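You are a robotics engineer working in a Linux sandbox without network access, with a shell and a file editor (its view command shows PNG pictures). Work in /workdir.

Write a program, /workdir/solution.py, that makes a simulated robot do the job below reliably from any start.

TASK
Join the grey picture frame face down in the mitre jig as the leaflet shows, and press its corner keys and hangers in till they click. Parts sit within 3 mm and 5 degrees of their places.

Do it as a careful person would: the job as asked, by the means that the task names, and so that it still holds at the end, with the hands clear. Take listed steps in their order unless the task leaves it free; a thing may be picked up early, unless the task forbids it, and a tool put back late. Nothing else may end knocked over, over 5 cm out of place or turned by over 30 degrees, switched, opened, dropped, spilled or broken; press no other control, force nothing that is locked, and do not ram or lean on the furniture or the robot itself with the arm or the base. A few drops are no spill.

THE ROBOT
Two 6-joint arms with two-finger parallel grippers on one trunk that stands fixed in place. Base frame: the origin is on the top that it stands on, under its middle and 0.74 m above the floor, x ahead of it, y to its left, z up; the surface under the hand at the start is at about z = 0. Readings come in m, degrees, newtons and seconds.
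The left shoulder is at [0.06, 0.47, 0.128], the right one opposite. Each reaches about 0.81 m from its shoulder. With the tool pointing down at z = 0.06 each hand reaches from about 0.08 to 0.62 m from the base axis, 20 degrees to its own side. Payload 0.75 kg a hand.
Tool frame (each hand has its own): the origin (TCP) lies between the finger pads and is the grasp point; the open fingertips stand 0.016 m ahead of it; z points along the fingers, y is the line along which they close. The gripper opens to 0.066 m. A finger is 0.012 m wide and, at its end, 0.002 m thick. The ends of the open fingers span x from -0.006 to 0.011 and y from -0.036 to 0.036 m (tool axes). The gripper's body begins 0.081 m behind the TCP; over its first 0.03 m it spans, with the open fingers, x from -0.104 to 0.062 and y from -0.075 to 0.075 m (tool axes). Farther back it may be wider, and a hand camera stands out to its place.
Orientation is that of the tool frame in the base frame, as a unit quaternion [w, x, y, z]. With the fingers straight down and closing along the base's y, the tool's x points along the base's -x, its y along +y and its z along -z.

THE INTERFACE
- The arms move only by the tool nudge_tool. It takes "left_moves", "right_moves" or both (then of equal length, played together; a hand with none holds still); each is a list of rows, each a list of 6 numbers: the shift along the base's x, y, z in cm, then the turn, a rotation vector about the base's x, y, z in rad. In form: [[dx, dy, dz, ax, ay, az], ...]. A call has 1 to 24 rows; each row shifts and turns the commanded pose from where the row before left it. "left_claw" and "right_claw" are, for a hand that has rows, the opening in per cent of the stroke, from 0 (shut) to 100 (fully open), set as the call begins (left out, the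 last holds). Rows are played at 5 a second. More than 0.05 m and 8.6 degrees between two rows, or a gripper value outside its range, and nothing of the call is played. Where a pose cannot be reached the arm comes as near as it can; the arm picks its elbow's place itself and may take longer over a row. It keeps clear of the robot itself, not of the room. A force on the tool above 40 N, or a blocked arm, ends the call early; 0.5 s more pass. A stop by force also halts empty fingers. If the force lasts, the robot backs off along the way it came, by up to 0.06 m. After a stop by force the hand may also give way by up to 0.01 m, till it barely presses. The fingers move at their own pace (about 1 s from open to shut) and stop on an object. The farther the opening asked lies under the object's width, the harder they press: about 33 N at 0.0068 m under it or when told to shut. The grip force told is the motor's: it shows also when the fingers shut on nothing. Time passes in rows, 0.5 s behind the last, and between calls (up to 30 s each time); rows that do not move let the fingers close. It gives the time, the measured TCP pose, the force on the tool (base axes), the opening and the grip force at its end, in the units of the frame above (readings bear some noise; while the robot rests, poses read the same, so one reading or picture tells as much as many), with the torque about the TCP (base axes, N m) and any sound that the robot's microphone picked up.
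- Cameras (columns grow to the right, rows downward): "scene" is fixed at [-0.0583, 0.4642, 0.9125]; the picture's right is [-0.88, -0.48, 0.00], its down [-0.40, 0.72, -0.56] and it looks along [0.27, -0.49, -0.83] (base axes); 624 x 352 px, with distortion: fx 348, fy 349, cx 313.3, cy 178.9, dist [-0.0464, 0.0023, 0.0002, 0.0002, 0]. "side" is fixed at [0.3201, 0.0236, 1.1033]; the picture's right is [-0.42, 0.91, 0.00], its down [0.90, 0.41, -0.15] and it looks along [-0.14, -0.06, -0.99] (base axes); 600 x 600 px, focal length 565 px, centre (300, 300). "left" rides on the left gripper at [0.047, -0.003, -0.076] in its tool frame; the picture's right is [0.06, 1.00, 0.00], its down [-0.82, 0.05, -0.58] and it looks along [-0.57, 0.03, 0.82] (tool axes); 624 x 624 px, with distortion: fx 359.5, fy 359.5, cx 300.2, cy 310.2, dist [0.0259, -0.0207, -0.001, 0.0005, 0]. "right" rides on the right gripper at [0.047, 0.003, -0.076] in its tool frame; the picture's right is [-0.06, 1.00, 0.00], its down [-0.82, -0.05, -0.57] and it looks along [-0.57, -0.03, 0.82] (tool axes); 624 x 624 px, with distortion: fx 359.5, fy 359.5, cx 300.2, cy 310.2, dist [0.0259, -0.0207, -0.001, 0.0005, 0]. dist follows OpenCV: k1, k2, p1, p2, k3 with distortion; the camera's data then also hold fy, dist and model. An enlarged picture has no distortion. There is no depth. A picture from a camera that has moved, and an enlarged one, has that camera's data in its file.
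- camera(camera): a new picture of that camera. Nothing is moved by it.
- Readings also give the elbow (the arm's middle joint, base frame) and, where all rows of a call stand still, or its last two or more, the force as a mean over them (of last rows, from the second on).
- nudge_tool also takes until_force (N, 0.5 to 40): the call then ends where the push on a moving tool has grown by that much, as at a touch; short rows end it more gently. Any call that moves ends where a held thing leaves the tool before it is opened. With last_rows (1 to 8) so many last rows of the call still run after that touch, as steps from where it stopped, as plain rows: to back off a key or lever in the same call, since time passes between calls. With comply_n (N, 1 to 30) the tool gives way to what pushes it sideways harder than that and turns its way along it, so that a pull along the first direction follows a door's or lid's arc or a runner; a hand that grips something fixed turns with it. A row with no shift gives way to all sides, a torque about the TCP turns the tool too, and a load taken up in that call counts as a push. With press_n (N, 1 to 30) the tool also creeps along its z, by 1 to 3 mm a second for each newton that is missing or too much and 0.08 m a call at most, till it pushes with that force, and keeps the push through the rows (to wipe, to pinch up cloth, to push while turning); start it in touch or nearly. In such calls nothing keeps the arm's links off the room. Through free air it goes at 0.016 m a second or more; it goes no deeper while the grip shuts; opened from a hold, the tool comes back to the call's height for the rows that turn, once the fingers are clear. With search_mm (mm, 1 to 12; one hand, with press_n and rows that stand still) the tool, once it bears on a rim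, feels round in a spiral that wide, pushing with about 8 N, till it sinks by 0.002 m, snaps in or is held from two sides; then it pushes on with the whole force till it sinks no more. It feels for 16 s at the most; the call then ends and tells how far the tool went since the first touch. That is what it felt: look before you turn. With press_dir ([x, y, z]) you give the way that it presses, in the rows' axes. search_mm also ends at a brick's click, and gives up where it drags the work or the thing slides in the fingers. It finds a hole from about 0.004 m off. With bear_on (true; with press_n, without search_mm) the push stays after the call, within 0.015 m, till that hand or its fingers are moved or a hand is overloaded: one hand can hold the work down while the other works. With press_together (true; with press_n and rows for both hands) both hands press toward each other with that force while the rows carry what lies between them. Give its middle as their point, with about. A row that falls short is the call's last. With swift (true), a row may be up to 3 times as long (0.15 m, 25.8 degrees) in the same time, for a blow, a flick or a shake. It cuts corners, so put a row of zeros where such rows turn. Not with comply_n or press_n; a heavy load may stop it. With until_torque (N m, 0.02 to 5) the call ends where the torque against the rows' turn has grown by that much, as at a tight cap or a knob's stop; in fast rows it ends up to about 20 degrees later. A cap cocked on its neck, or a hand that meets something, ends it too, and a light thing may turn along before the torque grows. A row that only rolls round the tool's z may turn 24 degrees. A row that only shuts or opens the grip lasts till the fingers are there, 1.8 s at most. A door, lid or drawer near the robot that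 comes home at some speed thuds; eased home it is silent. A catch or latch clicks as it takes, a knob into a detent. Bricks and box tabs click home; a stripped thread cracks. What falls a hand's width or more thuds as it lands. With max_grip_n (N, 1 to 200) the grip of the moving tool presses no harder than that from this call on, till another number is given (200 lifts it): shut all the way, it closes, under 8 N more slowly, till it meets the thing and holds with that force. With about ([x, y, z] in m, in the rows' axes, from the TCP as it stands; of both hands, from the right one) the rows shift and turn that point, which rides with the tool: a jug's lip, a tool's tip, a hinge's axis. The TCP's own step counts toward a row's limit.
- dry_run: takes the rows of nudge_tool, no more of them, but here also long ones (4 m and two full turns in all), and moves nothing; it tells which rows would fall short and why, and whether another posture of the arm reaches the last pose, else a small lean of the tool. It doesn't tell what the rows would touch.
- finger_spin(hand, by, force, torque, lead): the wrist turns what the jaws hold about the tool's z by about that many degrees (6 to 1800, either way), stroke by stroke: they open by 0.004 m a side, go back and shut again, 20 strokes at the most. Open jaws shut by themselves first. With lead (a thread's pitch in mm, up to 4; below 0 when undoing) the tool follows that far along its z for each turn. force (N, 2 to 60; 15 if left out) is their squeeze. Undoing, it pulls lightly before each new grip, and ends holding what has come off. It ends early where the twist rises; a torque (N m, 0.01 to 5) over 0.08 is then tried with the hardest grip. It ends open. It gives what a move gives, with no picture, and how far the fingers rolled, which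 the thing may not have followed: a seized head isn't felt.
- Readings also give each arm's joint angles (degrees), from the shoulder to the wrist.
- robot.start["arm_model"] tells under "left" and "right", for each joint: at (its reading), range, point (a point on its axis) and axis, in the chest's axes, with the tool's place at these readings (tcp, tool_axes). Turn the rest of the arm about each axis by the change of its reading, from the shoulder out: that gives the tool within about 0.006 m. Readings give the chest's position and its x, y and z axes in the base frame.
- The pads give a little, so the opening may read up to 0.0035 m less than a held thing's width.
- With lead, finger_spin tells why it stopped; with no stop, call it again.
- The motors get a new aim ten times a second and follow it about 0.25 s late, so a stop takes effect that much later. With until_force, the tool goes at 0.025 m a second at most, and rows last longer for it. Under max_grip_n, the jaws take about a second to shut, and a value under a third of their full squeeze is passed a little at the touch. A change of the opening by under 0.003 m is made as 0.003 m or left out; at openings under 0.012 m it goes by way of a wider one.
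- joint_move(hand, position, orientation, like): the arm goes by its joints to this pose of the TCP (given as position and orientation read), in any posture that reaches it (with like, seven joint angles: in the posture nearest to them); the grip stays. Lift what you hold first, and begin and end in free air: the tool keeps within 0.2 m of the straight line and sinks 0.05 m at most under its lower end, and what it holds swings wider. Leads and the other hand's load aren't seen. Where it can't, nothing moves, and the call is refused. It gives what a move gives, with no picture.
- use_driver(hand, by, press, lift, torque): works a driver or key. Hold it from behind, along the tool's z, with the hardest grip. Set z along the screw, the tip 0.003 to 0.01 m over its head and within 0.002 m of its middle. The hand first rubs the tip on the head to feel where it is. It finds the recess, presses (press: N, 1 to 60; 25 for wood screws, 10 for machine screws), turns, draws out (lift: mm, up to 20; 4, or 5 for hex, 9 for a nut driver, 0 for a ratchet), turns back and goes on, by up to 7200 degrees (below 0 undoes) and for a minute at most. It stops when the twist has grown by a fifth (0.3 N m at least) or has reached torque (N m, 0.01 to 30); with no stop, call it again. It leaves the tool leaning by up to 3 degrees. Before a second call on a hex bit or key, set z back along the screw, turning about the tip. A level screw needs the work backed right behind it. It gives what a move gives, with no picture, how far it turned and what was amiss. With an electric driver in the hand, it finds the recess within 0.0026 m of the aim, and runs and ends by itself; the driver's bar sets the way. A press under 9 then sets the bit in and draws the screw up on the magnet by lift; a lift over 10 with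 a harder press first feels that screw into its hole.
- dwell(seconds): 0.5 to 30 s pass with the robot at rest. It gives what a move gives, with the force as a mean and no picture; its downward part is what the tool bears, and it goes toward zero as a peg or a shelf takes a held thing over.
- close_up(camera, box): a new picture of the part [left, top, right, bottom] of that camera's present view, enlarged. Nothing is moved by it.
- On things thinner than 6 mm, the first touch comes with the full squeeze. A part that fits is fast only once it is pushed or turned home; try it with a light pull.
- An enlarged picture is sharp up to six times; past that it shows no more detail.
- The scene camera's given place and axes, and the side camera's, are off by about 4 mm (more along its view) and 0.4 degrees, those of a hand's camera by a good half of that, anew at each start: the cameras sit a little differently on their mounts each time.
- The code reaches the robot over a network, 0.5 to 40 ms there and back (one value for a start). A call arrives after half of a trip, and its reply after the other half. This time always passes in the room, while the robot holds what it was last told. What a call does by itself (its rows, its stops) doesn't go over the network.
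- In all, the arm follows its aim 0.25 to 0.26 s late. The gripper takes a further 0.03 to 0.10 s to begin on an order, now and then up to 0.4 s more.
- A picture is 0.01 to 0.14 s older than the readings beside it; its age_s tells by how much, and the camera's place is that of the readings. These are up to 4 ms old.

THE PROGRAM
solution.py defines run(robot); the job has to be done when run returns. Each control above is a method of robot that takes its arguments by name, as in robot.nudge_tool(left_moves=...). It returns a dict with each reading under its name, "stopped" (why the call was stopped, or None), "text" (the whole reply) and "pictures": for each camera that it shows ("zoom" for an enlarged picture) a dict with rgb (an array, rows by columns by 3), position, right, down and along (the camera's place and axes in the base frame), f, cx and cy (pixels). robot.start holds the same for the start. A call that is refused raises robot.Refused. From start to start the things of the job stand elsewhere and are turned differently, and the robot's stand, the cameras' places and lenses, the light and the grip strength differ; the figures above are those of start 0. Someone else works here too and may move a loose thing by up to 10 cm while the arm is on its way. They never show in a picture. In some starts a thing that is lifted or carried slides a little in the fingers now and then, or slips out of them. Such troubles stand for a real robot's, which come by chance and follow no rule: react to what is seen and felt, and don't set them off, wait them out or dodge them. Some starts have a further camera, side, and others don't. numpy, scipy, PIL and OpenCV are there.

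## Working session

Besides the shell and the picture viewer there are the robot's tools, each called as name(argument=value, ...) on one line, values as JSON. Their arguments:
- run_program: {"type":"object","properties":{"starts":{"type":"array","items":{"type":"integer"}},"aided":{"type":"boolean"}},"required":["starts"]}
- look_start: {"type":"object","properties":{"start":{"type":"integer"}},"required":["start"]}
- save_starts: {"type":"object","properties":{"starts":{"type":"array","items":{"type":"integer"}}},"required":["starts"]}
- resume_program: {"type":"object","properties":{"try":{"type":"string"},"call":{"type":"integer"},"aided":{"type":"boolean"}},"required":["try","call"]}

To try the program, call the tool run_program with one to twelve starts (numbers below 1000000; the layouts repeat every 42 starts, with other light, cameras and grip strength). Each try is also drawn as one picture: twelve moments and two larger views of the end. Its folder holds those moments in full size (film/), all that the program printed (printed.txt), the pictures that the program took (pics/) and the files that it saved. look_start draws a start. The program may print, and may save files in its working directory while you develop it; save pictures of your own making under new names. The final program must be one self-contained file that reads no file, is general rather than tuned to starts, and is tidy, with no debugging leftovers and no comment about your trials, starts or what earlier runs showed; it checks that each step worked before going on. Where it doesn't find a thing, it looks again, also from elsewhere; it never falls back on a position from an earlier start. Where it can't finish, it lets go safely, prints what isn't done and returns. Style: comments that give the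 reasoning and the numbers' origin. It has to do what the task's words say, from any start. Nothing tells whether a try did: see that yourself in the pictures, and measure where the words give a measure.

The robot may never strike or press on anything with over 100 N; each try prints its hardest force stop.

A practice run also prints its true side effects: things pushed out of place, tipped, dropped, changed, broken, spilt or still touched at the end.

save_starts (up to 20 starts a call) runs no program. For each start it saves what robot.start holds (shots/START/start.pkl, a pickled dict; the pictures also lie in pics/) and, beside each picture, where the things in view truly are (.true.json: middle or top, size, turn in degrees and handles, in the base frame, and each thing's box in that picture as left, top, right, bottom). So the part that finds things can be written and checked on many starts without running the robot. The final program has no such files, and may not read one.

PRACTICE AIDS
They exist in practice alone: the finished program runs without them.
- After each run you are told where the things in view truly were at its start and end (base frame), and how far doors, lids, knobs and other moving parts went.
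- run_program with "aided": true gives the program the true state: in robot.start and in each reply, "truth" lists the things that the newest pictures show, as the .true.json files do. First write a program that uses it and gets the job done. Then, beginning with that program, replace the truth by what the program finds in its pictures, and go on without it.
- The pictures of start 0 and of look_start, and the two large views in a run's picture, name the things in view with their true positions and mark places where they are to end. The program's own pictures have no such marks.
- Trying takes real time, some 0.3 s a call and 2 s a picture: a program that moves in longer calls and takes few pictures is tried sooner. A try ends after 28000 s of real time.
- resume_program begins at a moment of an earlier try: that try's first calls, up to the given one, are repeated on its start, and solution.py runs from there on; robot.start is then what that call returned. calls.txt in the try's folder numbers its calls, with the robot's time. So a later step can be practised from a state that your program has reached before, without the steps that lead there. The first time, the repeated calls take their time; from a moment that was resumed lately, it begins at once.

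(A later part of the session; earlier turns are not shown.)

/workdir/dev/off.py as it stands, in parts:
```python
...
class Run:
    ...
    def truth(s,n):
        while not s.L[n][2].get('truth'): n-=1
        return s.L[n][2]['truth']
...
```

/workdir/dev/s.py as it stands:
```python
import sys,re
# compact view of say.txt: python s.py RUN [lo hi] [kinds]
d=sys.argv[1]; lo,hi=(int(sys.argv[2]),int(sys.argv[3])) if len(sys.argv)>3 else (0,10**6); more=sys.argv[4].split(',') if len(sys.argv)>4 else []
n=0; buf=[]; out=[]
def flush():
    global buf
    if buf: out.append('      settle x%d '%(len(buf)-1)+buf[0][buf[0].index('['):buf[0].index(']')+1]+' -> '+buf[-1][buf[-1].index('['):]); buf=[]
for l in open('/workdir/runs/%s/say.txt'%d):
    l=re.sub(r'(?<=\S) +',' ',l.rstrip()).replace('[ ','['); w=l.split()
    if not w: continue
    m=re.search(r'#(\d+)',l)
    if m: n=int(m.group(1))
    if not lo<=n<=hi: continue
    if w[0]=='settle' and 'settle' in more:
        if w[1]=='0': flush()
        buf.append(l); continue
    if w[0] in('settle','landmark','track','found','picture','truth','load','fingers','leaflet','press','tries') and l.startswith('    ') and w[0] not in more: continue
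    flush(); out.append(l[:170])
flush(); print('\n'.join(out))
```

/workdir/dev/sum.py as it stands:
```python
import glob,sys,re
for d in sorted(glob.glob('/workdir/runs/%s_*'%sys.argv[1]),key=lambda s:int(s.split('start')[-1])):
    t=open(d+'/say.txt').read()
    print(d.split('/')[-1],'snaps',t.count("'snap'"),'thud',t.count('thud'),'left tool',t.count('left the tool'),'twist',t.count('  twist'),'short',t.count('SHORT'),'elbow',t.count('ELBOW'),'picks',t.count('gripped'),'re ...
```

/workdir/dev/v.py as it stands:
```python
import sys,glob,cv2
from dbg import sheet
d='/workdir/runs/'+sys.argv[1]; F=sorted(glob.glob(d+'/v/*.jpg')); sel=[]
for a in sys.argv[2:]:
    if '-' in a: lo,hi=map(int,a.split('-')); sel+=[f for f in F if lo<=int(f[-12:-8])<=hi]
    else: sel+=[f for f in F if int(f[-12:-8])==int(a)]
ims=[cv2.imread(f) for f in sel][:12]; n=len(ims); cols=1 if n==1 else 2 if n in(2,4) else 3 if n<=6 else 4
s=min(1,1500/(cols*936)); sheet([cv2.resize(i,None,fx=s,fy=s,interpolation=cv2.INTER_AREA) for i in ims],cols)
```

run_program(starts=[26,27,28,29,30,31,32,33,34,35], aided=true)

```text
start 26: the program ran to its end; ended at 629 s after 388 calls; force stops 0; side effects: none; picture: runs/030_start26/film.png
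truly, at the start (base frame, m): plain long moulding middle [0.313, 0.247, 0.016], turned -1.0 degrees; plain short moulding middle [0.29, 0.397, 0.016], turned 22.0 degrees; drilled long moulding middle [0.314, 0.307, 0.016], turned -1.0 degrees; drilled short moulding middle [0.312, 0.187, 0.016], turned -1.0 degrees; corner key middle [0.431, -0.368, 0.012], turned -82.0 degrees; corner key middle [0.291, -0.431, 0.009], turned 155.0 degrees; corner key middle [0.344, -0.21, 0.012], turned -168.0 degrees; corner key middle [0.172, -0.246, 0.009], turned 44.0 degrees; bridge hanger middle [0.42, -0.238, 0.011], turned -33.0 degrees; bridge hanger middle [0.396, -0.328, 0.011], turned 140.0 degrees; mitre jig middle [0.29, -0.03, 0.014], turned -90.0 degrees; moulding board middle [0.313, 0.277, 0.003], turned -91.0 degrees; joining leaflet middle [0.586, -0.025, 0.133], turned -91.0 degrees; fittings board middle [0.31, -0.31, 0.009], turned -90.0 degrees
truly, at the end (base frame, m): plain long moulding middle [0.214, -0.031, 0.024], turned -90.0 degrees; plain short moulding middle [0.29, -0.136, 0.024], turned 0.0 degrees; drilled long moulding middle [0.366, -0.03, 0.024], turned 90.0 degrees; drilled short moulding middle [0.289, 0.076, 0.024], turned -180.0 degrees; corner key middle [0.223, -0.127, 0.034], turned 0.0 degrees; corner key middle [0.357, -0.127, 0.034], turned 91.0 degrees; corner key middle [0.356, 0.066, 0.034], turned -179.0 degrees; corner key middle [0.223, 0.066, 0.035], turned -91.0 degrees; bridge hanger middle [0.289, 0.079, 0.035], turned 0.0 degrees; bridge hanger middle [0.369, -0.03, 0.035], turned 90.0 degrees; fittings board middle [0.309, -0.315, 0.009], turned -91.0 degrees; moulding board middle [0.313, 0.277, 0.003], turned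 -91.0 degrees; lantern plinth middle [0.578, -0.503, 0.012], turned -100.0 degrees
Setback: the fingers don't get down beside the hanger
The frame is joined; all keys and hangers are in.

start 27: the program ran to its end; ended at 573 s after 352 calls; force stops 0; side effects: none; picture: runs/030_start27/film.png
truly, at the start (base frame, m): plain long moulding middle [0.281, 0.244, 0.016], turned -6.0 degrees; plain short moulding middle [0.349, 0.388, 0.016], turned -177.0 degrees; drilled long moulding middle [0.288, 0.303, 0.016], turned -6.0 degrees; drilled short moulding middle [0.275, 0.184, 0.016], turned -6.0 degrees; corner key middle [0.238, -0.252, 0.017], turned -90.0 degrees; corner key middle [0.339, -0.297, 0.015], turned -177.0 degrees; corner key middle [0.295, -0.423, 0.009], turned -102.0 degrees; corner key middle [0.246, -0.415, 0.012], turned -174.0 degrees; bridge hanger middle [0.337, -0.213, 0.011], turned -36.0 degrees; bridge hanger middle [0.36, -0.358, 0.011], turned -107.0 degrees; mitre jig middle [0.29, -0.03, 0.014], turned -90.0 degrees; joining leaflet middle [0.554, 0.077, 0.133], turned -90.0 degrees; fittings board middle [0.31, -0.31, 0.009], turned -90.0 degrees; moulding board middle [0.284, 0.273, 0.003], turned -96.0 degrees
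truly, at the end (base frame, m): plain long moulding middle [0.214, -0.031, 0.024], turned -90.0 degrees; plain short moulding middle [0.291, -0.136, 0.024], turned 0.0 degrees; drilled long moulding middle [0.366, -0.03, 0.024], turned 90.0 degrees; drilled short moulding middle [0.289, 0.075, 0.024], turned -180.0 degrees; corner key middle [0.224, -0.127, 0.034], turned 1.0 degrees; corner key middle [0.356, 0.066, 0.034], turned -179.0 degrees; corner key middle [0.357, -0.127, 0.034], turned 91.0 degrees; corner key middle [0.223, 0.066, 0.034], turned -90.0 degrees; bridge hanger middle [0.289, 0.078, 0.035], turned 1.0 degrees; bridge hanger middle [0.369, -0.03, 0.035], turned 90.0 degrees; fittings board middle [0.309, -0.313, 0.009], turned -90.0 degrees; moulding board middle [0.284, 0.273, 0.003], turned -96.0 degrees; lantern plinth middle [0.59, -0.53, 0.012], turned -103.0 degrees
Setback: the moulding is not where it was
The frame is joined; all keys and hangers are in.

start 28: the program ran to its end; ended at 640 s after 398 calls; force stops 0; side effects: none; picture: runs/030_start28/film.png
truly, at the start (base frame, m): plain long moulding middle [0.315, 0.234, 0.016], turned -1.0 degrees; plain short moulding middle [0.27, 0.401, 0.015], turned 136.0 degrees; drilled long moulding middle [0.316, 0.294, 0.016], turned -1.0 degrees; drilled short moulding middle [0.314, 0.174, 0.016], turned -1.0 degrees; corner key middle [0.251, -0.405, 0.015], turned -161.0 degrees; corner key middle [0.173, -0.266, 0.009], turned 131.0 degrees; corner key middle [0.304, -0.219, 0.012], turned -92.0 degrees; corner key middle [0.349, -0.402, 0.015], turned -100.0 degrees; bridge hanger middle [0.404, -0.422, 0.009], turned 92.0 degrees; bridge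 hanger middle [0.426, -0.235, 0.009], turned -153.0 degrees; mitre jig middle [0.29, -0.03, 0.014], turned -90.0 degrees; joining leaflet middle [0.576, -0.026, 0.133], turned -90.0 degrees; moulding board middle [0.315, 0.264, 0.003], turned -91.0 degrees; fittings board middle [0.312, -0.319, 0.009], turned -85.0 degrees
truly, at the end (base frame, m): plain long moulding middle [0.214, -0.03, 0.024], turned -90.0 degrees; plain short moulding middle [0.29, -0.136, 0.024], turned 0.0 degrees; drilled long moulding middle [0.366, -0.03, 0.024], turned 90.0 degrees; drilled short moulding middle [0.29, 0.076, 0.024], turned -180.0 degrees; corner key middle [0.357, -0.126, 0.034], turned 91.0 degrees; corner key middle [0.224, -0.127, 0.034], turned 1.0 degrees; corner key middle [0.223, 0.066, 0.034], turned -90.0 degrees; corner key middle [0.356, 0.066, 0.034], turned -179.0 degrees; bridge hanger middle [0.29, 0.079, 0.035], turned 179.0 degrees; bridge hanger middle [0.369, -0.03, 0.035], turned 91.0 degrees; fittings board middle [0.311, -0.32, 0.009], turned -85.0 degrees; moulding board middle [0.315, 0.264, 0.003], turned -91.0 degrees; lantern plinth middle [0.55, -0.528, 0.012], turned -84.0 degrees
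Setback: the near left corner key is not in its holes
The frame is joined; all keys and hangers are in.

start 29: the program ran to its end; ended at 724 s after 442 calls; force stops 0; side effects: none; picture: runs/030_start29/film.png
truly, at the start (base frame, m): plain long moulding middle [0.287, 0.241, 0.016], turned 1.0 degrees; plain short moulding middle [0.307, 0.41, 0.015], turned 40.0 degrees; drilled long moulding middle [0.286, 0.301, 0.016], turned 1.0 degrees; drilled short moulding middle [0.288, 0.181, 0.016], turned 1.0 degrees; corner key middle [0.331, -0.422, 0.012], turned 126.0 degrees; corner key middle [0.219, -0.274, 0.012], turned -138.0 degrees; corner key middle [0.327, -0.309, 0.016], turned 13.0 degrees; corner key middle [0.408, -0.276, 0.017], turned 31.0 degrees; bridge hanger middle [0.411, -0.219, 0.011], turned 26.0 degrees; bridge hanger middle [0.439, -0.4, 0.009], turned -18.0 degrees; mitre jig middle [0.29, -0.03, 0.014], turned -90.0 degrees; joining leaflet middle [0.58, -0.116, 0.133], turned -92.0 degrees; fittings board middle [0.322, -0.309, 0.009], turned -96.0 degrees; moulding board middle [0.287, 0.271, 0.003], turned -89.0 degrees
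truly, at the end (base frame, m): plain long moulding middle [0.214, -0.03, 0.024], turned -90.0 degrees; plain short moulding middle [0.291, -0.136, 0.024], turned 0.0 degrees; drilled long moulding middle [0.367, -0.03, 0.024], turned 90.0 degrees; drilled short moulding middle [0.291, 0.076, 0.024], turned -180.0 degrees; corner key middle [0.224, 0.066, 0.034], turned -90.0 degrees; corner key middle [0.357, 0.066, 0.034], turned -179.0 degrees; corner key middle [0.357, -0.127, 0.034], turned 91.0 degrees; corner key middle [0.224, -0.127, 0.034], turned 1.0 degrees; bridge hanger middle [0.291, 0.079, 0.035], turned 1.0 degrees; bridge hanger middle [0.37, -0.03, 0.035], turned 90.0 degrees; fittings board middle [0.322, -0.309, 0.009], turned -96.0 degrees; moulding board middle [0.287, 0.271, 0.003], turned -89.0 degrees; lantern plinth middle [0.596, -0.478, 0.012], turned -104.0 degrees
truly, parts that move: door lever turns from 0 (shut) to 40 (open) degrees: -0 at the start, -0 to -0 on the way, -0 at the end
Setback: the near right corner key is not in its holes
The frame is joined; all keys and hangers are in.

start 30: the program ran to its end; ended at 688 s after 417 calls; force stops 0; side effects: none; picture: runs/030_start30/film.png
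truly, at the start (base frame, m): plain long moulding middle [0.283, 0.251, 0.016], turned -5.0 degrees; plain short moulding middle [0.358, 0.386, 0.016], turned 13.0 degrees; drilled long moulding middle [0.288, 0.311, 0.016], turned -5.0 degrees; drilled short moulding middle [0.277, 0.192, 0.016], turned -5.0 degrees; corner key middle [0.327, -0.421, 0.012], turned -40.0 degrees; corner key middle [0.249, -0.389, 0.015], turned 71.0 degrees; corner key middle [0.314, -0.25, 0.017], turned -86.0 degrees; corner key middle [0.432, -0.286, 0.009], turned -30.0 degrees; bridge hanger middle [0.282, -0.324, 0.011], turned -98.0 degrees; bridge hanger middle [0.181, -0.266, 0.009], turned 36.0 degrees; mitre jig middle [0.29, -0.03, 0.014], turned -90.0 degrees; fittings board middle [0.31, -0.308, 0.009], turned -86.0 degrees; joining leaflet middle [0.578, -0.049, 0.133], turned -89.0 degrees; moulding board middle [0.286, 0.281, 0.003], turned -95.0 degrees; lantern plinth middle [0.543, -0.474, 0.012], turned -97.0 degrees
truly, at the end (base frame, m): plain long moulding middle [0.214, -0.03, 0.024], turned -90.0 degrees; plain short moulding middle [0.291, -0.136, 0.024], turned 0.0 degrees; drilled long moulding middle [0.367, -0.03, 0.024], turned 90.0 degrees; drilled short moulding middle [0.29, 0.076, 0.024], turned -180.0 degrees; corner key middle [0.357, 0.066, 0.034], turned -179.0 degrees; corner key middle [0.224, 0.066, 0.034], turned -90.0 degrees; corner key middle [0.224, -0.127, 0.034], turned -1.0 degrees; corner key middle [0.357, -0.127, 0.034], turned 91.0 degrees; bridge hanger middle [0.37, -0.03, 0.035], turned 91.0 degrees; bridge hanger middle [0.29, 0.079, 0.035], turned 1.0 degrees; fittings board middle [0.309, -0.309, 0.009], turned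 -86.0 degrees; moulding board middle [0.286, 0.281, 0.003], turned -95.0 degrees; lantern plinth middle [0.543, -0.474, 0.012], turned -97.0 degrees
Setback: the left arm was stopped in row 6 (left hand): the held thing left the tool; the commanded pose is now the measured one
Setback: the hanger is not where it was
The frame is joined; all keys and hangers are in.

start 31: the program ran to its end; ended at 605 s after 378 calls; force stops 0; side effects: none; picture: runs/030_start31/film.png
truly, at the start (base frame, m): plain long moulding middle [0.3, 0.236, 0.016], turned 2.0 degrees; plain short moulding middle [0.325, 0.388, 0.016], turned -18.0 degrees; drilled long moulding middle [0.298, 0.296, 0.016], turned 2.0 degrees; drilled short moulding middle [0.301, 0.176, 0.016], turned 2.0 degrees; corner key middle [0.429, -0.408, 0.009], turned -147.0 degrees; corner key middle [0.184, -0.282, 0.009], turned -26.0 degrees; corner key middle [0.269, -0.37, 0.017], turned -128.0 degrees; corner key middle [0.361, -0.405, 0.009], turned -141.0 degrees; bridge hanger middle [0.404, -0.303, 0.011], turned 148.0 degrees; bridge hanger middle [0.262, -0.301, 0.011], turned -179.0 degrees; mitre jig middle [0.29, -0.03, 0.014], turned -90.0 degrees; fittings board middle [0.321, -0.3, 0.009], turned -86.0 degrees; joining leaflet middle [0.565, -0.062, 0.133], turned -90.0 degrees; moulding board middle [0.299, 0.266, 0.003], turned -88.0 degrees; lantern plinth middle [0.587, -0.463, 0.012], turned -99.0 degrees
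truly, at the end (base frame, m): plain long moulding middle [0.214, -0.03, 0.024], turned -90.0 degrees; plain short moulding middle [0.29, -0.136, 0.024], turned 0.0 degrees; drilled long moulding middle [0.366, -0.03, 0.024], turned 90.0 degrees; drilled short moulding middle [0.289, 0.076, 0.024], turned -180.0 degrees; corner key middle [0.224, -0.127, 0.034], turned 0.0 degrees; corner key middle [0.223, 0.066, 0.034], turned -91.0 degrees; corner key middle [0.357, -0.127, 0.035], turned 90.0 degrees; corner key middle [0.356, 0.066, 0.034], turned -180.0 degrees; bridge hanger middle [0.369, -0.03, 0.035], turned 91.0 degrees; bridge hanger middle [0.289, 0.079, 0.035], turned 0.0 degrees; fittings board middle [0.321, -0.3, 0.009], turned -86.0 degrees; moulding board middle [0.299, 0.266, 0.003], turned -88.0 degrees; lantern plinth middle [0.587, -0.463, 0.012], turned -99.0 degrees
The frame is joined; all keys and hangers are in.

start 32: the program ran to its end; ended at 579 s after 365 calls; force stops 0; side effects: none; picture: runs/030_start32/film.png
truly, at the start (base frame, m): plain long moulding middle [0.31, 0.344, 0.016], turned -2.0 degrees; plain short moulding middle [0.252, 0.497, 0.016], turned -177.0 degrees; drilled long moulding middle [0.312, 0.404, 0.016], turned -2.0 degrees; drilled short moulding middle [0.308, 0.284, 0.016], turned -2.0 degrees; corner key middle [0.426, -0.226, 0.012], turned 172.0 degrees; corner key middle [0.434, -0.299, 0.009], turned -27.0 degrees; corner key middle [0.318, -0.152, 0.017], turned -90.0 degrees; corner key middle [0.251, -0.206, 0.016], turned -93.0 degrees; bridge hanger middle [0.413, -0.144, 0.011], turned 81.0 degrees; bridge hanger middle [0.228, -0.321, 0.009], turned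 47.0 degrees; fittings board middle [0.31, -0.21, 0.009], turned -90.0 degrees; mitre jig middle [0.29, 0.07, 0.014], turned -90.0 degrees; moulding board middle [0.311, 0.374, 0.003], turned -92.0 degrees; joining leaflet middle [0.58, 0.062, 0.133], turned -91.0 degrees
truly, at the end (base frame, m): plain long moulding middle [0.214, 0.07, 0.024], turned -90.0 degrees; plain short moulding middle [0.291, -0.036, 0.024], turned 0.0 degrees; drilled long moulding middle [0.367, 0.069, 0.024], turned 90.0 degrees; drilled short moulding middle [0.291, 0.176, 0.024], turned -180.0 degrees; corner key middle [0.224, 0.166, 0.035], turned -91.0 degrees; corner key middle [0.357, -0.027, 0.034], turned 91.0 degrees; corner key middle [0.224, -0.027, 0.034], turned 1.0 degrees; corner key middle [0.357, 0.166, 0.034], turned -179.0 degrees; bridge hanger middle [0.291, 0.179, 0.035], turned 1.0 degrees; bridge hanger middle [0.37, 0.069, 0.035], turned 90.0 degrees; moulding board middle [0.311, 0.373, 0.003], turned -92.0 degrees; fittings board middle [0.309, -0.211, 0.009], turned -90.0 degrees; lantern plinth middle [0.602, -0.442, 0.012], turned -94.0 degrees
The frame is joined; all keys and hangers are in.

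start 33: the program ran to its end; ended at 930 s after 381 calls; force stops 0; side effects: none; picture: runs/030_start33/film.png
truly, at the start (base frame, m): plain long moulding middle [0.303, 0.243, 0.016], turned 7.0 degrees; plain short moulding middle [0.307, 0.411, 0.015], turned 29.0 degrees; drilled long moulding middle [0.296, 0.303, 0.016], turned 7.0 degrees; drilled short moulding middle [0.31, 0.184, 0.016], turned 7.0 degrees; corner key middle [0.265, -0.25, 0.017], turned 11.0 degrees; corner key middle [0.297, -0.412, 0.012], turned -155.0 degrees; corner key middle [0.332, -0.294, 0.015], turned 79.0 degrees; corner key middle [0.349, -0.418, 0.012], turned -97.0 degrees; bridge hanger middle [0.397, -0.283, 0.011], turned 23.0 degrees; bridge hanger middle [0.435, -0.21, 0.005], turned -84.0 degrees; mitre jig middle [0.29, -0.03, 0.014], turned -90.0 degrees; moulding board middle [0.3, 0.273, 0.003], turned -83.0 degrees; fittings board middle [0.31, -0.31, 0.009], turned -90.0 degrees; joining leaflet middle [0.577, -0.05, 0.133], turned -91.0 degrees
truly, at the end (base frame, m): plain long moulding middle [0.214, -0.03, 0.024], turned -90.0 degrees; plain short moulding middle [0.283, -0.105, 0.03], turned 34.0 degrees; drilled long moulding middle [0.367, -0.03, 0.024], turned 90.0 degrees; drilled short moulding middle [0.29, 0.076, 0.024], turned 180.0 degrees; corner key middle [0.265, -0.25, 0.017], turned 11.0 degrees; corner key middle [0.297, -0.412, 0.012], turned -155.0 degrees; corner key middle [0.332, -0.294, 0.015], turned 79.0 degrees; corner key middle [0.349, -0.418, 0.012], turned -97.0 degrees; bridge hanger middle [0.397, -0.283, 0.011], turned 23.0 degrees; bridge hanger middle [0.435, -0.21, 0.005], turned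 -84.0 degrees; fittings board middle [0.31, -0.31, 0.009], turned -90.0 degrees; moulding board middle [0.3, 0.273, 0.003], turned -83.0 degrees; lantern plinth middle [0.55, -0.476, 0.012], turned -110.0 degrees
Setback: the right arm was stopped in row 14 (right hand): the held thing left the tool; the commanded pose is now the measured one
Setback: no moulding that is needed can be found
Setback: no moulding that is needed can be found
Setback: no moulding that is needed can be found
Setback: no moulding that is needed can be found
Not done: plain short moulding, near right corner key, far right corner key, far left corner key, near left corner key, far hanger, left hanger

start 34: the program ran to its end; ended at 691 s after 428 calls; force stops 0; side effects: none; picture: runs/030_start34/film.png
truly, at the start (base frame, m): plain long moulding middle [0.295, 0.334, 0.016], turned -3.0 degrees; plain short moulding middle [0.322, 0.501, 0.014], turned -177.0 degrees; drilled long moulding middle [0.298, 0.394, 0.016], turned -3.0 degrees; drilled short moulding middle [0.292, 0.274, 0.016], turned -3.0 degrees; corner key middle [0.436, -0.106, 0.012], turned -95.0 degrees; corner key middle [0.291, -0.128, 0.016], turned 164.0 degrees; corner key middle [0.299, -0.196, 0.015], turned -75.0 degrees; corner key middle [0.429, -0.178, 0.012], turned -177.0 degrees; bridge hanger middle [0.286, -0.293, 0.009], turned -49.0 degrees; bridge hanger middle [0.438, -0.285, 0.009], turned 168.0 degrees; mitre jig middle [0.29, 0.07, 0.014], turned -90.0 degrees; fittings board middle [0.318, -0.197, 0.009], turned -93.0 degrees; joining leaflet middle [0.575, 0.07, 0.133], turned -90.0 degrees; moulding board middle [0.297, 0.364, 0.003], turned -93.0 degrees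; lantern plinth middle [0.531, -0.424, 0.012], turned -93.0 degrees
truly, at the end (base frame, m): plain long moulding middle [0.214, 0.07, 0.024], turned -90.0 degrees; plain short moulding middle [0.291, -0.036, 0.024], turned 0.0 degrees; drilled long moulding middle [0.366, 0.069, 0.024], turned 90.0 degrees; drilled short moulding middle [0.291, 0.175, 0.024], turned 180.0 degrees; corner key middle [0.357, -0.027, 0.034], turned 91.0 degrees; corner key middle [0.224, -0.027, 0.034], turned 0.0 degrees; corner key middle [0.357, 0.166, 0.034], turned 179.0 degrees; corner key middle [0.223, 0.166, 0.034], turned -91.0 degrees; bridge hanger middle [0.291, 0.178, 0.035], turned 1.0 degrees; bridge hanger middle [0.369, 0.069, 0.035], turned 90.0 degrees; moulding board middle [0.297, 0.364, 0.003], turned -93.0 degrees; lantern plinth middle [0.531, -0.424, 0.012], turned -93.0 degrees; fittings board middle [0.317, -0.197, 0.009], turned -93.0 degrees
Setback: the moulding is not where it was
Setback: the moulding is not where it was
Setback: the moulding is not where it was
The frame is joined; all keys and hangers are in.

start 35: the program ran to its end; ended at 633 s after 404 calls; force stops 0; side effects: none; picture: runs/030_start35/film.png
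truly, at the start (base frame, m): plain long moulding middle [0.309, 0.249, 0.016], turned 3.0 degrees; plain short moulding middle [0.302, 0.369, 0.016], turned 3.0 degrees; drilled long moulding middle [0.305, 0.309, 0.016], turned 3.0 degrees; drilled short moulding middle [0.312, 0.189, 0.016], turned 3.0 degrees; corner key middle [0.428, -0.229, 0.012], turned -53.0 degrees; corner key middle [0.187, -0.25, 0.012], turned 169.0 degrees; corner key middle [0.266, -0.307, 0.015], turned 177.0 degrees; corner key middle [0.283, -0.405, 0.012], turned -83.0 degrees; bridge hanger middle [0.194, -0.197, 0.009], turned -173.0 degrees; bridge hanger middle [0.44, -0.374, 0.009], turned 102.0 degrees; mitre jig middle [0.29, -0.03, 0.014], turned -90.0 degrees; moulding board middle [0.307, 0.279, 0.003], turned -87.0 degrees; joining leaflet middle [0.575, -0.03, 0.133], turned -90.0 degrees; fittings board middle [0.31, -0.31, 0.009], turned -90.0 degrees
truly, at the end (base frame, m): plain long moulding middle [0.214, -0.03, 0.024], turned -90.0 degrees; plain short moulding middle [0.29, -0.136, 0.024], turned 0.0 degrees; drilled long moulding middle [0.366, -0.03, 0.024], turned 90.0 degrees; drilled short moulding middle [0.289, 0.076, 0.024], turned -180.0 degrees; corner key middle [0.223, -0.127, 0.035], turned -1.0 degrees; corner key middle [0.357, -0.127, 0.034], turned 90.0 degrees; corner key middle [0.223, 0.066, 0.034], turned -91.0 degrees; corner key middle [0.356, 0.066, 0.034], turned -179.0 degrees; bridge hanger middle [0.369, -0.03, 0.035], turned -89.0 degrees; bridge hanger middle [0.289, 0.079, 0.035], turned -180.0 degrees; fittings board middle [0.31, -0.31, 0.009], turned -90.0 degrees; moulding board middle [0.307, 0.279, 0.003], turned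 -87.0 degrees; lantern plinth middle [0.593, -0.517, 0.012], turned -77.0 degrees
Setback: the hanger is not where it was
Setback: the hanger is not where it was
The frame is joined; all keys and hangers are in.
```

```bash
cd /workdir; python dev/sum.py 030; python dev/s.py 030_start33 130 185 truth,found,track,picture | cut -c1-170 | head -60; cd dev; python v.py 030_start33 145-175
```

```text
030_start26 snaps 6 thud 0 left tool 0 twist 0 short 0 elbow 0 picks 13 rest 3 press 2 hunt 1 looks 104 force 0
030_start27 snaps 6 thud 0 left tool 0 twist 0 short 0 elbow 0 picks 12 rest 2 press 2 hunt 3 looks 98 force 0
030_start28 snaps 6 thud 0 left tool 0 twist 0 short 0 elbow 0 picks 12 rest 2 press 4 hunt 1 looks 100 force 0
030_start29 snaps 6 thud 0 left tool 0 twist 0 short 0 elbow 0 picks 13 rest 2 press 1 hunt 17 looks 122 force 0
030_start30 snaps 6 thud 0 left tool 2 twist 0 short 0 elbow 0 picks 14 rest 3 press 4 hunt 7 looks 114 force 0
030_start31 snaps 6 thud 0 left tool 0 twist 0 short 0 elbow 0 picks 13 rest 3 press 2 hunt 0 looks 100 force 0
030_start32 snaps 6 thud 0 left tool 0 twist 0 short 0 elbow 0 picks 12 rest 2 press 2 hunt 1 looks 97 force 0
030_start33 snaps 0 thud 0 left tool 2 twist 0 short 0 elbow 0 picks 5 rest 1 press 0 hunt 114 looks 151 force 0
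030_start34 snaps 6 thud 0 left tool 0 twist 0 short 0 elbow 0 picks 13 rest 3 press 1 hunt 5 looks 111 force 0
030_start35 snaps 6 thud 0 left tool 0 twist 0 short 0 elbow 0 picks 13 rest 3 press 2 hunt 3 looks 105 force 0
    picture #130 right tips [240.5 -157.7 243.2]
  hunt moulding [305.9 243.0 15.6] 3
    track moulding A [367.2 -30.6 24.0] 0.64/0.58/0.33 [0.2 -0.6 -0.1 -0.4 -0.0 0.0]
    track moulding A [292.7 76.5 24.0] 0.62/0.31/0.65 [-0.4 -0.1 1.1 0.5 0.0 0.1]
    found corner key [559.5 584.7 13.6] 0.36/0.21/1.00 0.32/0.53/1.00* 0.34/0.17/1.00 0.34/0.20/1.00 0.33/0.20/1.00 0.33/0.18/1.00
    found corner key [413.8 588.9 10.1] 0.62/0.20/0.99 0.62/0.20/0.93 0.57/0.21/0.99 0.69/0.39/1.00*
    found corner key [582.2 609.6 -5.4] 0.24/0.21/1.00 0.21/-0.01/1.00 0.38/0.37/1.00* 0.21/0.06/1.00 0.24/0.35/1.00 0.18/0.06/0.85
    picture #133 left tips [312.4 244.8 248.5]
  hunt moulding [315.0 182.7 14.5] 2
    track moulding A [367.4 -30.7 24.0] 0.69/0.49/0.18 [-0.1 0.2 0.3 -0.0 -0.1 -0.0]
    track moulding A [215.4 -28.5 24.0] 0.87/0.85/0.50 [-0.7 -0.1 2.2 0.1 0.2 0.1]
    track moulding A [292.9 76.4 24.0] 0.68/0.20/0.67 [0.2 0.0 1.1 0.5 -0.1 -0.1]
    found corner key [636.0 134.0 272.1] 0.00/0.00/0.00* 0.00/0.00/0.00 0.00/0.00/0.00 0.00/0.00/0.00 0.00/0.00/0.00 0.00/0.00/0.00
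    found corner key [636.0 134.0 272.1] 0.00/0.00/0.00* 0.00/0.00/0.00 0.00/0.00/0.00 0.00/0.00/0.00 0.00/0.00/0.00 0.00/0.00/0.00
    picture #135 left tips [265.3 198.7 243.4]
  hunt moulding [599.7 -505.4 13.4] 1
    found moulding [570.8 -499.2 9.3] 0.21/0.17/1.00 0.19/0.10/1.00 0.19/0.19/0.93* 0.17/0.08/1.00
    found moulding [479.4 -500.5 8.4] 0.17/0.11/1.00 0.33/0.35/0.51* 0.19/0.09/1.00 0.20/0.11/1.00
    picture #138 right tips [541.8 -510.3 234.5]
  hunt moulding [200.0 450.0 0.0] 0
    found corner key [189.3 582.3 8.2] 0.54/0.16/1.00 0.56/0.16/1.00* 0.53/0.17/1.00
    found corner key [273.8 584.7 1.0] 0.58/0.19/1.00 0.56/0.18/1.00 0.58/0.21/1.00*
    picture #141 left tips [204.1 456.1 237.5]
  hunt moulding [380.0 450.0 0.0] 0
    found corner key [229.2 584.7 3.3] 0.63/0.28/1.00 0.65/0.28/1.00* 0.64/0.28/1.00 0.42/0.08/1.00 0.64/0.29/1.00
    found corner key [398.9 584.1 -1.5] 0.54/0.21/1.00 0.54/0.20/1.00 0.54/0.21/1.00 0.55/0.21/1.00* 0.52/0.23/1.00
    found corner key [312.6 588.7 -7.0] 0.62/0.22/1.00 0.63/0.23/1.00* 0.59/0.22/1.00
    picture #143 left tips [379.2 454.9 235.3]
  hunt moulding [200.0 300.0 0.0] 0
    found corner key [501.6 569.4 9.3] 0.29/0.23/1.00 0.28/0.35/1.00*
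    found corner key [511.5 579.0 15.1] 0.22/0.20/1.00 0.22/0.23/1.00 0.22/0.22/1.00 0.34/0.29/1.00 0.25/0.29/1.00 0.43/0.33/1.00*
    picture #145 left tips [205.4 308.1 239.8]
  hunt moulding [380.0 -0.0 0.0] 0
    track hanger [434.1 -212.4 3.8] 0.68/0.74/0.93 [-0.3 0.6 0.4 0.0 0.5 0.2]
    track moulding A [367.2 -30.6 24.0] 0.75/0.77/0.93 [0.0 -0.6 0.4 -0.0 0.0 0.0]
    track moulding A [215.2 -28.5 24.0] 0.70/0.43/0.53 [0.6 -0.6 -1.3 -0.5 -0.0 -0.2]
    track moulding A [292.7 76.5 24.0] 0.81/0.60/0.83 [-0.5 0.4 0.4 0.1 0.1 -0.1]
    found moulding [314.2 -82.6 38.4] 0.38/0.16/0.51 0.50/0.32/0.67* 0.37/0.01/0.66 0.36/0.01/0.54
    picture #147 left tips [352.0 56.5 224.2]
  hunt moulding [200.0 -0.0 0.0] 0
    track corner key [263.9 -249.8 16.4] 0.79/0.61/0.92 [0.1 0.6 1.1 0.7 1.1 1.2]
    track corner key [329.3 -294.8 14.5] 0.84/0.50/0.50 [-1.5 -0.3 -0.2 0.3 0.0 0.1]
    track moulding A [367.3 -30.6 24.0] 0.66/0.40/0.61 [-0.3 -0.7 -0.1 -0.2 0.0 0.0]
    track moulding A [215.3 -28.5 24.0] 0.74/0.59/0.92 [0.3 -0.2 1.4 0.9 0.0 -0.2]
    track moulding A [292.8 76.4 24.0] 0.80/0.68/0.93 [-0.3 0.4 1.2 0.1 -0.1 -0.2]
    found moulding [253.8 -129.5 31.5] 0.25/0.10/0.66 0.32/0.08/0.63 0.24/0.14/0.50 0.52/0.28/0.54*
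    found corner key [263.2 -126.2 32.4] 0.42/0.46/0.28 0.42/0.48/0.29 0.76/0.56/0.33* 0.43/0.47/0.32
    picture #149 left tips [188.3 59.8 230.0]
  hunt moulding [380.0 300.0 0.0] 0
    found corner key [574.0 158.0 184.4] 0.00/0.00/0.00* 0.00/0.00/0.00 0.00/0.00/0.00 0.00/0.00/0.00 0.00/0.00/0.00 0.00/0.00/0.00
    found corner key [574.0 158.0 184.4] 0.00/0.00/0.00* 0.00/0.00/0.00 0.00/0.00/0.00 0.00/0.00/0.00 0.00/0.00/0.00 0.00/0.00/0.00
    picture #151 left tips [384.8 304.7 240.0]
  hunt moulding [380.0 150.0 0.0] 0
    track moulding A [367.2 -30.6 24.0] 0.71/0.71/0.65 [-0.1 -0.3 -0.4 -0.3 -0.1 -0.0]
    track moulding A [292.7 76.4 24.0] 0.64/0.35/0.62 [-0.2 0.2 0.4 0.4 0.0 -0.0]
    found corner key [626.0 154.0 270.5] 0.00/0.00/0.00* 0.00/0.00/0.00 0.00/0.00/0.00 0.00/0.00/0.00 0.00/0.00/0.00
    found corner key [626.0 154.0 270.5] 0.00/0.00/0.00* 0.00/0.00/0.00 0.00/0.00/0.00 0.00/0.00/0.00 0.00/0.00/0.00
    picture #153 left tips [342.8 194.5 225.1]
  hunt moulding [200.0 -450.0 0.0] 0
    track corner key [263.4 -248.8 17.4] 0.87/0.52/1.00 [-0.8 -0.1 -0.0 -0.2 -0.5 -3.5]
```

View /workdir/dev/m.png

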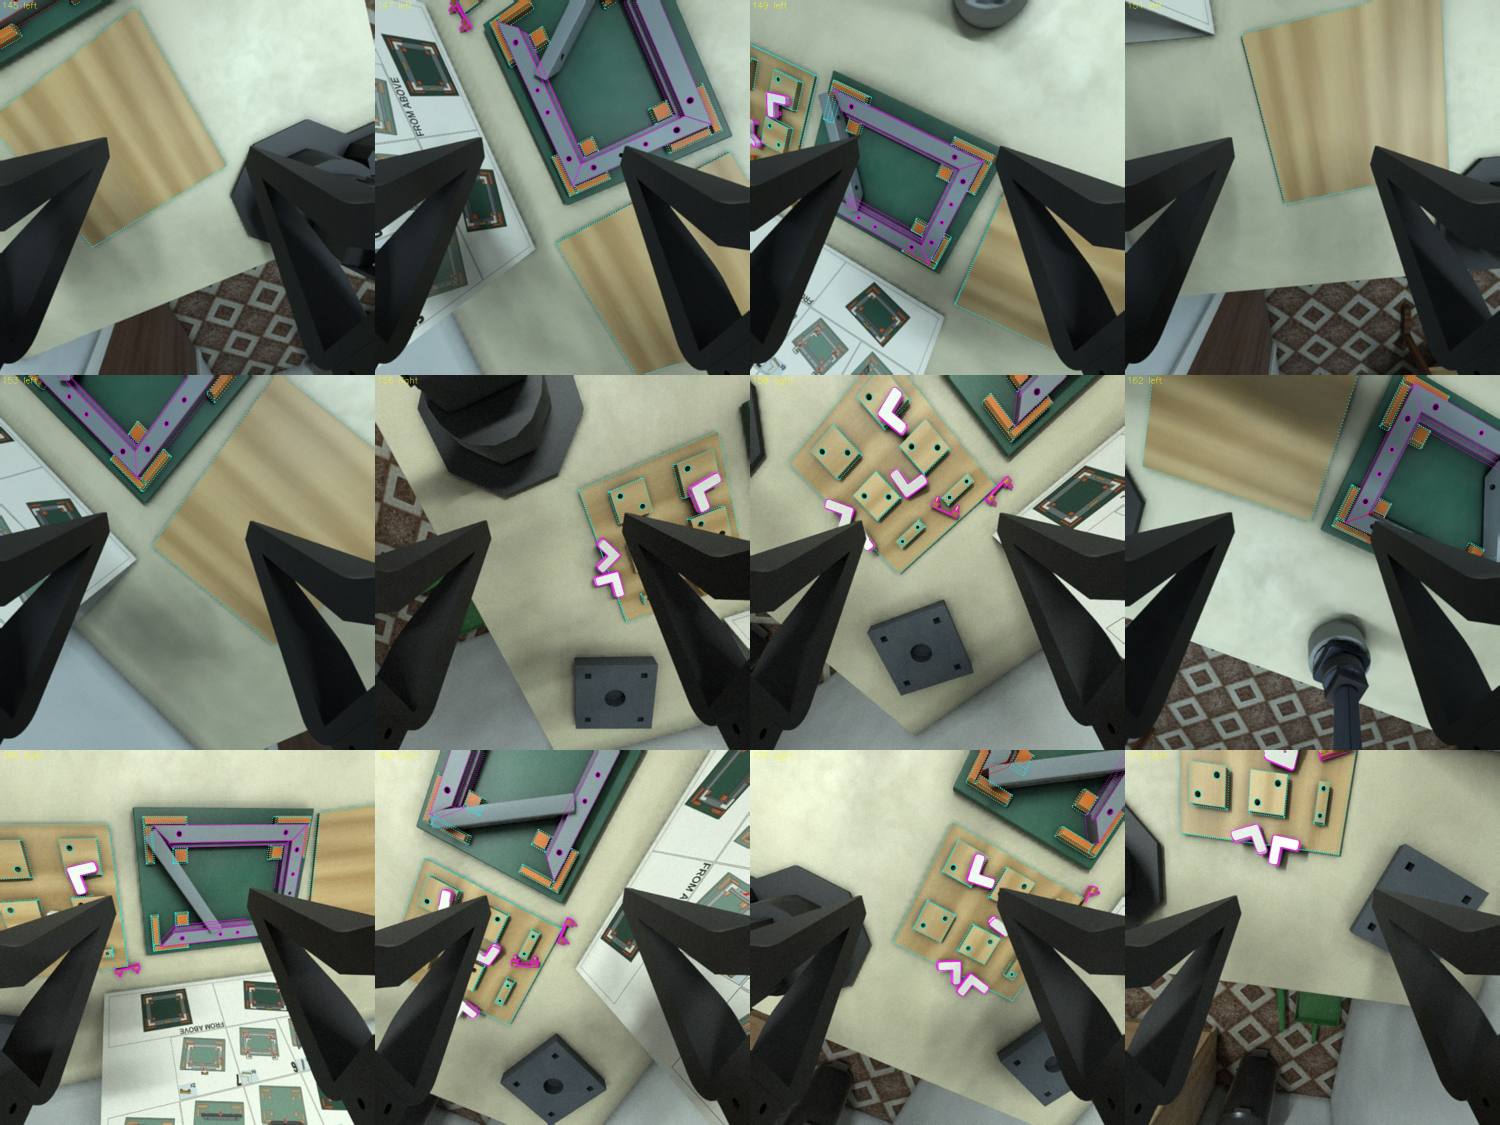

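```bash
cd /workdir; python dev/s.py 030_start33 100 130 truth,picture | cut -c1-170 | tail -22; python dev/s.py 030_start30 0 999 | grep -B5 -A16 -m1 "left the tool" | cut -c1-150; cd dev; python - <<'E'
from off import *
r=Run('030_start33'); print([ (t['name'],t['centre'],t['yaw'],t['tilt']) for t in r.truth(170) if 'plain short' in t['name']])
for n,(name,kw,d) in enumerate(r.L):
    if d.get('stopped') and 'left the' in d['stopped']:
        for k in (n-2,n-1,n): print(k,r.L[k][0],r.L[k][2].get('right_position'),r.L[k][2].get('time_s'),len(r.L[k][1].get('right_moves',[])))
E
sed -n 1,200p ../src/47_relief.py; sed -n 1,80p ../src/20_shapes.py
```

```text
    picture #115 left tips [291.8 -49.6 55.7]
      truth plain short moulding [291.0 -50.0 24.0] 91.0 0 err [-0.6 -0.7 0.2] dyaw -0.9 tilt 0.2
  released False [291.8 -49.8 24.2]
== stage #115 t=184 wall 305 ['plain short moulding']
  pick moulding [291.8 -49.8 24.2] cost 1.3 1 14 0
    picture #118 right tips [286.5 -67.5 61.9]
      truth plain short moulding [291.0 -50.0 24.0] 91.0 0 err [-0.8 -0.8 -0.2] dyaw -0.9 tilt 0.2
  pick moulding [291.6 -50.1 23.8] cost 0.3 1 14 0
    picture #120 right tips [291.0 -69.2 39.7]
      truth plain short moulding [291.0 -50.0 24.0] 91.0 0 err [-0.8 -0.7 -0.1] dyaw -0.9 tilt 0.2
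  gripped 27.1
    picture #125 right tips [290.7 -71.8 46.2]
      truth LOAD plain short moulding [290.0 -53.0 49.0] 91.0 0 err [-0.6 0.1 0.5] dyaw -1.0 tilt 0.3
  to plain short moulding [290.0 -135.1 34.0] [0.0 0.0 -0.8] hand z [-0.0 0.0 -1.0] x 0.0
      #126 {} stopped in row 14 (right hand): the held thing left the tool; the commanded pose is now the measured one
TROUBLE the right arm was stopped in row 14 (right hand): the held thing left the tool; the commanded pose is now the measured one
== stage #126 t=206 wall 328 ['plain short moulding']
  hunt moulding [292.3 -134.1 10.0] 4
    picture #128 right tips [282.5 -131.3 240.6]
  hunt moulding [269.3 -116.7 14.3] 4
    picture #130 right tips [240.5 -157.7 243.2]
  hunt moulding [305.9 243.0 15.6] 3
== stage #43 t=79 wall 151 ['plain long moulding']
  pick moulding [287.3 251.8 15.9] cost 0.6 0 4 0
  pick moulding [284.9 251.6 16.4] cost -0.4 0 4 0
  gripped 27.3
  to plain long moulding [216.0 -29.5 34.0] [-0.0 -0.0 -90.2] hand z [-0.0 0.0 -1.0] x 0.0
      #53 {} stopped in row 6 (left hand): the held thing left the tool; the commanded pose is now the measured one
TROUBLE the left arm was stopped in row 6 (left hand): the held thing left the tool; the commanded pose is now the measured one
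== stage #53 t=94 wall 169 ['plain long moulding']
  hunt moulding [290.7 137.9 10.0] 5
  FORGET moulding [279.3 192.1 16.2] 0.42/0.30/0.90 False
  hunt moulding [280.9 249.6 15.9] 5
  hunt moulding [290.6 308.7 16.6] 4
  hunt moulding [279.6 191.0 14.6] 2
  hunt moulding [537.4 -536.2 15.8] 1
  pick moulding [293.6 186.4 36.1] cost 0.5 0 4 0
  pick moulding [293.4 185.1 35.7] cost -0.5 0 4 0
  gripped 27.3
  to plain long moulding [215.1 -30.9 34.0] [-0.0 -0.0 -90.3] hand z [-0.0 0.0 -1.0] x 0.0
  laid [0.6 1.3 1.3]
  REFOUND corner key [32.9 15.5 0.1 -1.1 -0.7 140.4] 1.09 1.21
  released True [215.5 -30.1 24.3]
== stage #91 t=160 wall 248 ['drilled short moulding']
[('plain short moulding', [0.283, -0.105, 0.03], 34.0, 83)]
124 nudge_tool [0.2879, -0.065, 0.0624] 201.2 5
125 camera None None 0
126 nudge_tool [0.2744, -0.1328, 0.0786] 205.5 16


# ----------------------------------------------------------------------------- what is in the way

class Relief:
    """The height of what stands on the table, on a 2 mm grid."""

    CELL, CORNER, SIZE = 2 * MM, np.array([-0.2, -0.85]), (500, 850)

    def __init__(self, things):
        self.heights = {0: np.zeros(self.SIZE, np.float32)}
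        for shape, T in things:
            for corners, faces in zip(shape.solids, shape.faces):
                corners, normals = apply(T, corners), faces[:, :3] @ T[:3, :3].T
                covered = np.zeros(self.SIZE, np.uint8)
                cv2.fillConvexPoly(covered, cv2.convexHull(self.cells(corners)[:, ::-1].copy()), 1)
                i, j = np.nonzero(covered)
                flat, up = np.c_[i, j] * self.CELL + self.CORNER, normals[:, 2] > 0.05
                top = (normals[up] @ T[:3, 3] - faces[up, 3] - flat @ normals[up, :2].T) / normals[up, 2]
                top = np.clip(top.min(1), corners[:, 2].min(), corners[:, 2].max())
                self.heights[0][i, j] = np.maximum(self.heights[0][i, j], top)

    def cells(self, points):
        cells = ((points[..., :2] - self.CORNER) / self.CELL).round().astype(np.int32)
        return np.clip(cells, 0, np.int32(self.SIZE) - 1)

    def under(self, points, margin=0):
        """The greatest height within margin (mm) of each point; with a negative margin, the least."""
        if margin not in self.heights:
            disc = cv2.getStructuringElement(cv2.MORPH_ELLIPSE, (abs(margin) + 1,) * 2)
            self.heights[margin] = (cv2.dilate if margin > 0 else cv2.erode)(self.heights[0], disc)
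        cells = self.cells(points)
        return self.heights[margin][cells[..., 0], cells[..., 1]]

    def clearance(self, poses, points, margin):
        """How high the lowest of the points stays above the relief, at each pose."""
        points = apply(poses, points)
        return (points[..., 2] - self.under(points, margin)).min(-1)


WEDGE, BODY = Shape(finger(1)[:1], 3), Shape(HAND_BODY, 22)


def hand_points(opening):
    """Points on the hand's edges: those on the fingers' wedges, closest near the tips, and the rest."""
    near = WEDGE.points[:, 2] > -14 * MM
    tips, rest = (np.vstack(points) + Y * opening / 2 for points in (
        (WEDGE.corners, WEDGE.points[near], WEDGE.points[~near][::3]), (np.multiply(finger(1)[1], MM),)))
    return np.vstack([tips, tips * [1, -1, 1]]), np.vstack([rest, rest * [1, -1, 1], BODY.corners, BODY.points])


# ----------------------------------------------------------------------------- shapes

class Shape:
    """A union of convex solids (in mm), with points strung along its edges to match to pictures.

    The bulk solids hide things and are in the way like the others, but their edges aren't used."""

    def __init__(self, solids, spacing, holes=(), bulk=()):
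        self.solids = [np.asarray(s, float) * MM for s in (*solids, *bulk)]
        self.count, self.faces, rows = len(solids), [], []
        for index, corners in enumerate(self.solids):
            hull = ConvexHull(corners)
            self.faces.append(np.unique(hull.equations.round(7), axis=0))
            for i, j in ((i, j) for i, near in enumerate(hull.neighbors) for j in near if i < j):
                n1, n2 = hull.equations[[i, j], :3]
                if n1 @ n2 < 0.9999 and index < self.count:
                    a, b = corners[np.intersect1d(hull.simplices[i], hull.simplices[j])]
                    count = max(1, round(norm(b - a) / (spacing * MM)))
                    rows += [[*(a + (b - a) * (k + 0.5) / count), *unit(b - a), *n1, *n2]
                             for k in range(count)]
        self.planes = np.vstack(self.faces)
        self.first = np.cumsum([0] + [len(f) for f in self.faces[:-1]])
        self.corners = np.vstack(self.solids)
        self.middle = (self.corners.min(0) + self.corners.max(0)) / 2
        self.radius = norm(self.corners - self.middle).max()
        self.holes = np.reshape([place for place, _ in holes], (-1, 3)) * MM
        rows = np.array(rows)
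        rims = [[(x + radius * np.cos(a)) * MM, (y + radius * np.sin(a)) * MM, z * MM,
                 -np.sin(a), np.cos(a), 0, *Z, -np.cos(a), -np.sin(a), 0]
                for (x, y, z), radius in holes for a in np.arange(20) * np.pi / 10]
        rows = np.vstack([rows[self._real_edges(rows)], *rims])
        self.points, self.tangents, self.n1, self.n2 = np.split(rows, 4, axis=1)
        # The facets that stand for a round surface show only where they form the outline.
        self.smooth = (self.n1 * self.n2).sum(1) > np.cos(25 * DEG)
        self.rim = np.arange(len(rows)) >= len(rows) - len(rims)

    def _real_edges(self, rows):
        """Drops edge points buried in another solid, and seams where two solids lie flush."""
        points, tangents, n1, n2 = np.split(rows, 4, axis=1)
        keep = self.distance(points) > -0.01 * MM
        for own, other in ((n1, n2), (n2, n1)):
            onward = np.cross(tangents, own)
            beyond = points + 0.3 * MM * onward * np.sign((onward * other).sum(1))[:, None]
            keep &= ~((self.distance(beyond - 0.01 * MM * own) < 0)
                      & (self.distance(beyond + 0.01 * MM * own) > 0))
        once = np.unique(points.round(5), axis=0, return_index=True)[1]
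        return keep & np.isin(np.arange(len(rows)), once)

    def distance(self, points):
        """Signed distance from the surface; beside an edge it errs on the near side."""
        heights = points @ self.planes[:, :3].T + self.planes[:, 3]
        return np.maximum.reduceat(heights, self.first, axis=-1).min(-1)

    def edges(self, eye, outline=False):
        """The edge points that show to the eye (or only the outline and the holes), and their way outward."""
        sight = unit(eye - self.points)
        f1, f2 = (sight * self.n1).sum(1), (sight * self.n2).sum(1)
        plain = (np.maximum(f1, f2) > 0.02) & ((f1 * f2 < 0) | ~(self.smooth | outline))
        index = np.flatnonzero(np.where(self.rim, f1 > 0.1, plain))
        index = index[~self.hides(eye, self.points[index])]
        across = unit(np.cross(self.tangents[index], sight[index]))
        across *= np.where((across * (self.n1 * ~self.rim[:, None] + self.n2)[index]).sum(1) < 0, -1, 1)[:, None]
        if outline:
            beside = self.points[index] + 0.4 * MM * across
            free = self.rim[index] | ~self.hides(eye, eye + 2 * (beside - eye), bulk=False)
            index, across = index[free], across[free]
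        return index, across

    def hides(self, eye, points, bulk=True):
        """Which points have the shape between themselves and the eye."""
        sight = points - eye
        hidden = norm(np.cross(unit(sight), self.middle - eye)) < self.radius + 2 * MM
        if hidden.any():
            height = self.planes[:, :3] @ eye + self.planes[:, 3] + 0.05 * MM
            slope = sight[hidden] @ self.planes[:, :3].T + 1e-12
            crossing = -height / slope
            enter = np.maximum.reduceat(np.where(slope < 0, crossing, 0), self.first, axis=1)
            leave = np.minimum.reduceat(np.where(slope > 0, crossing, 1), self.first, axis=1)
```

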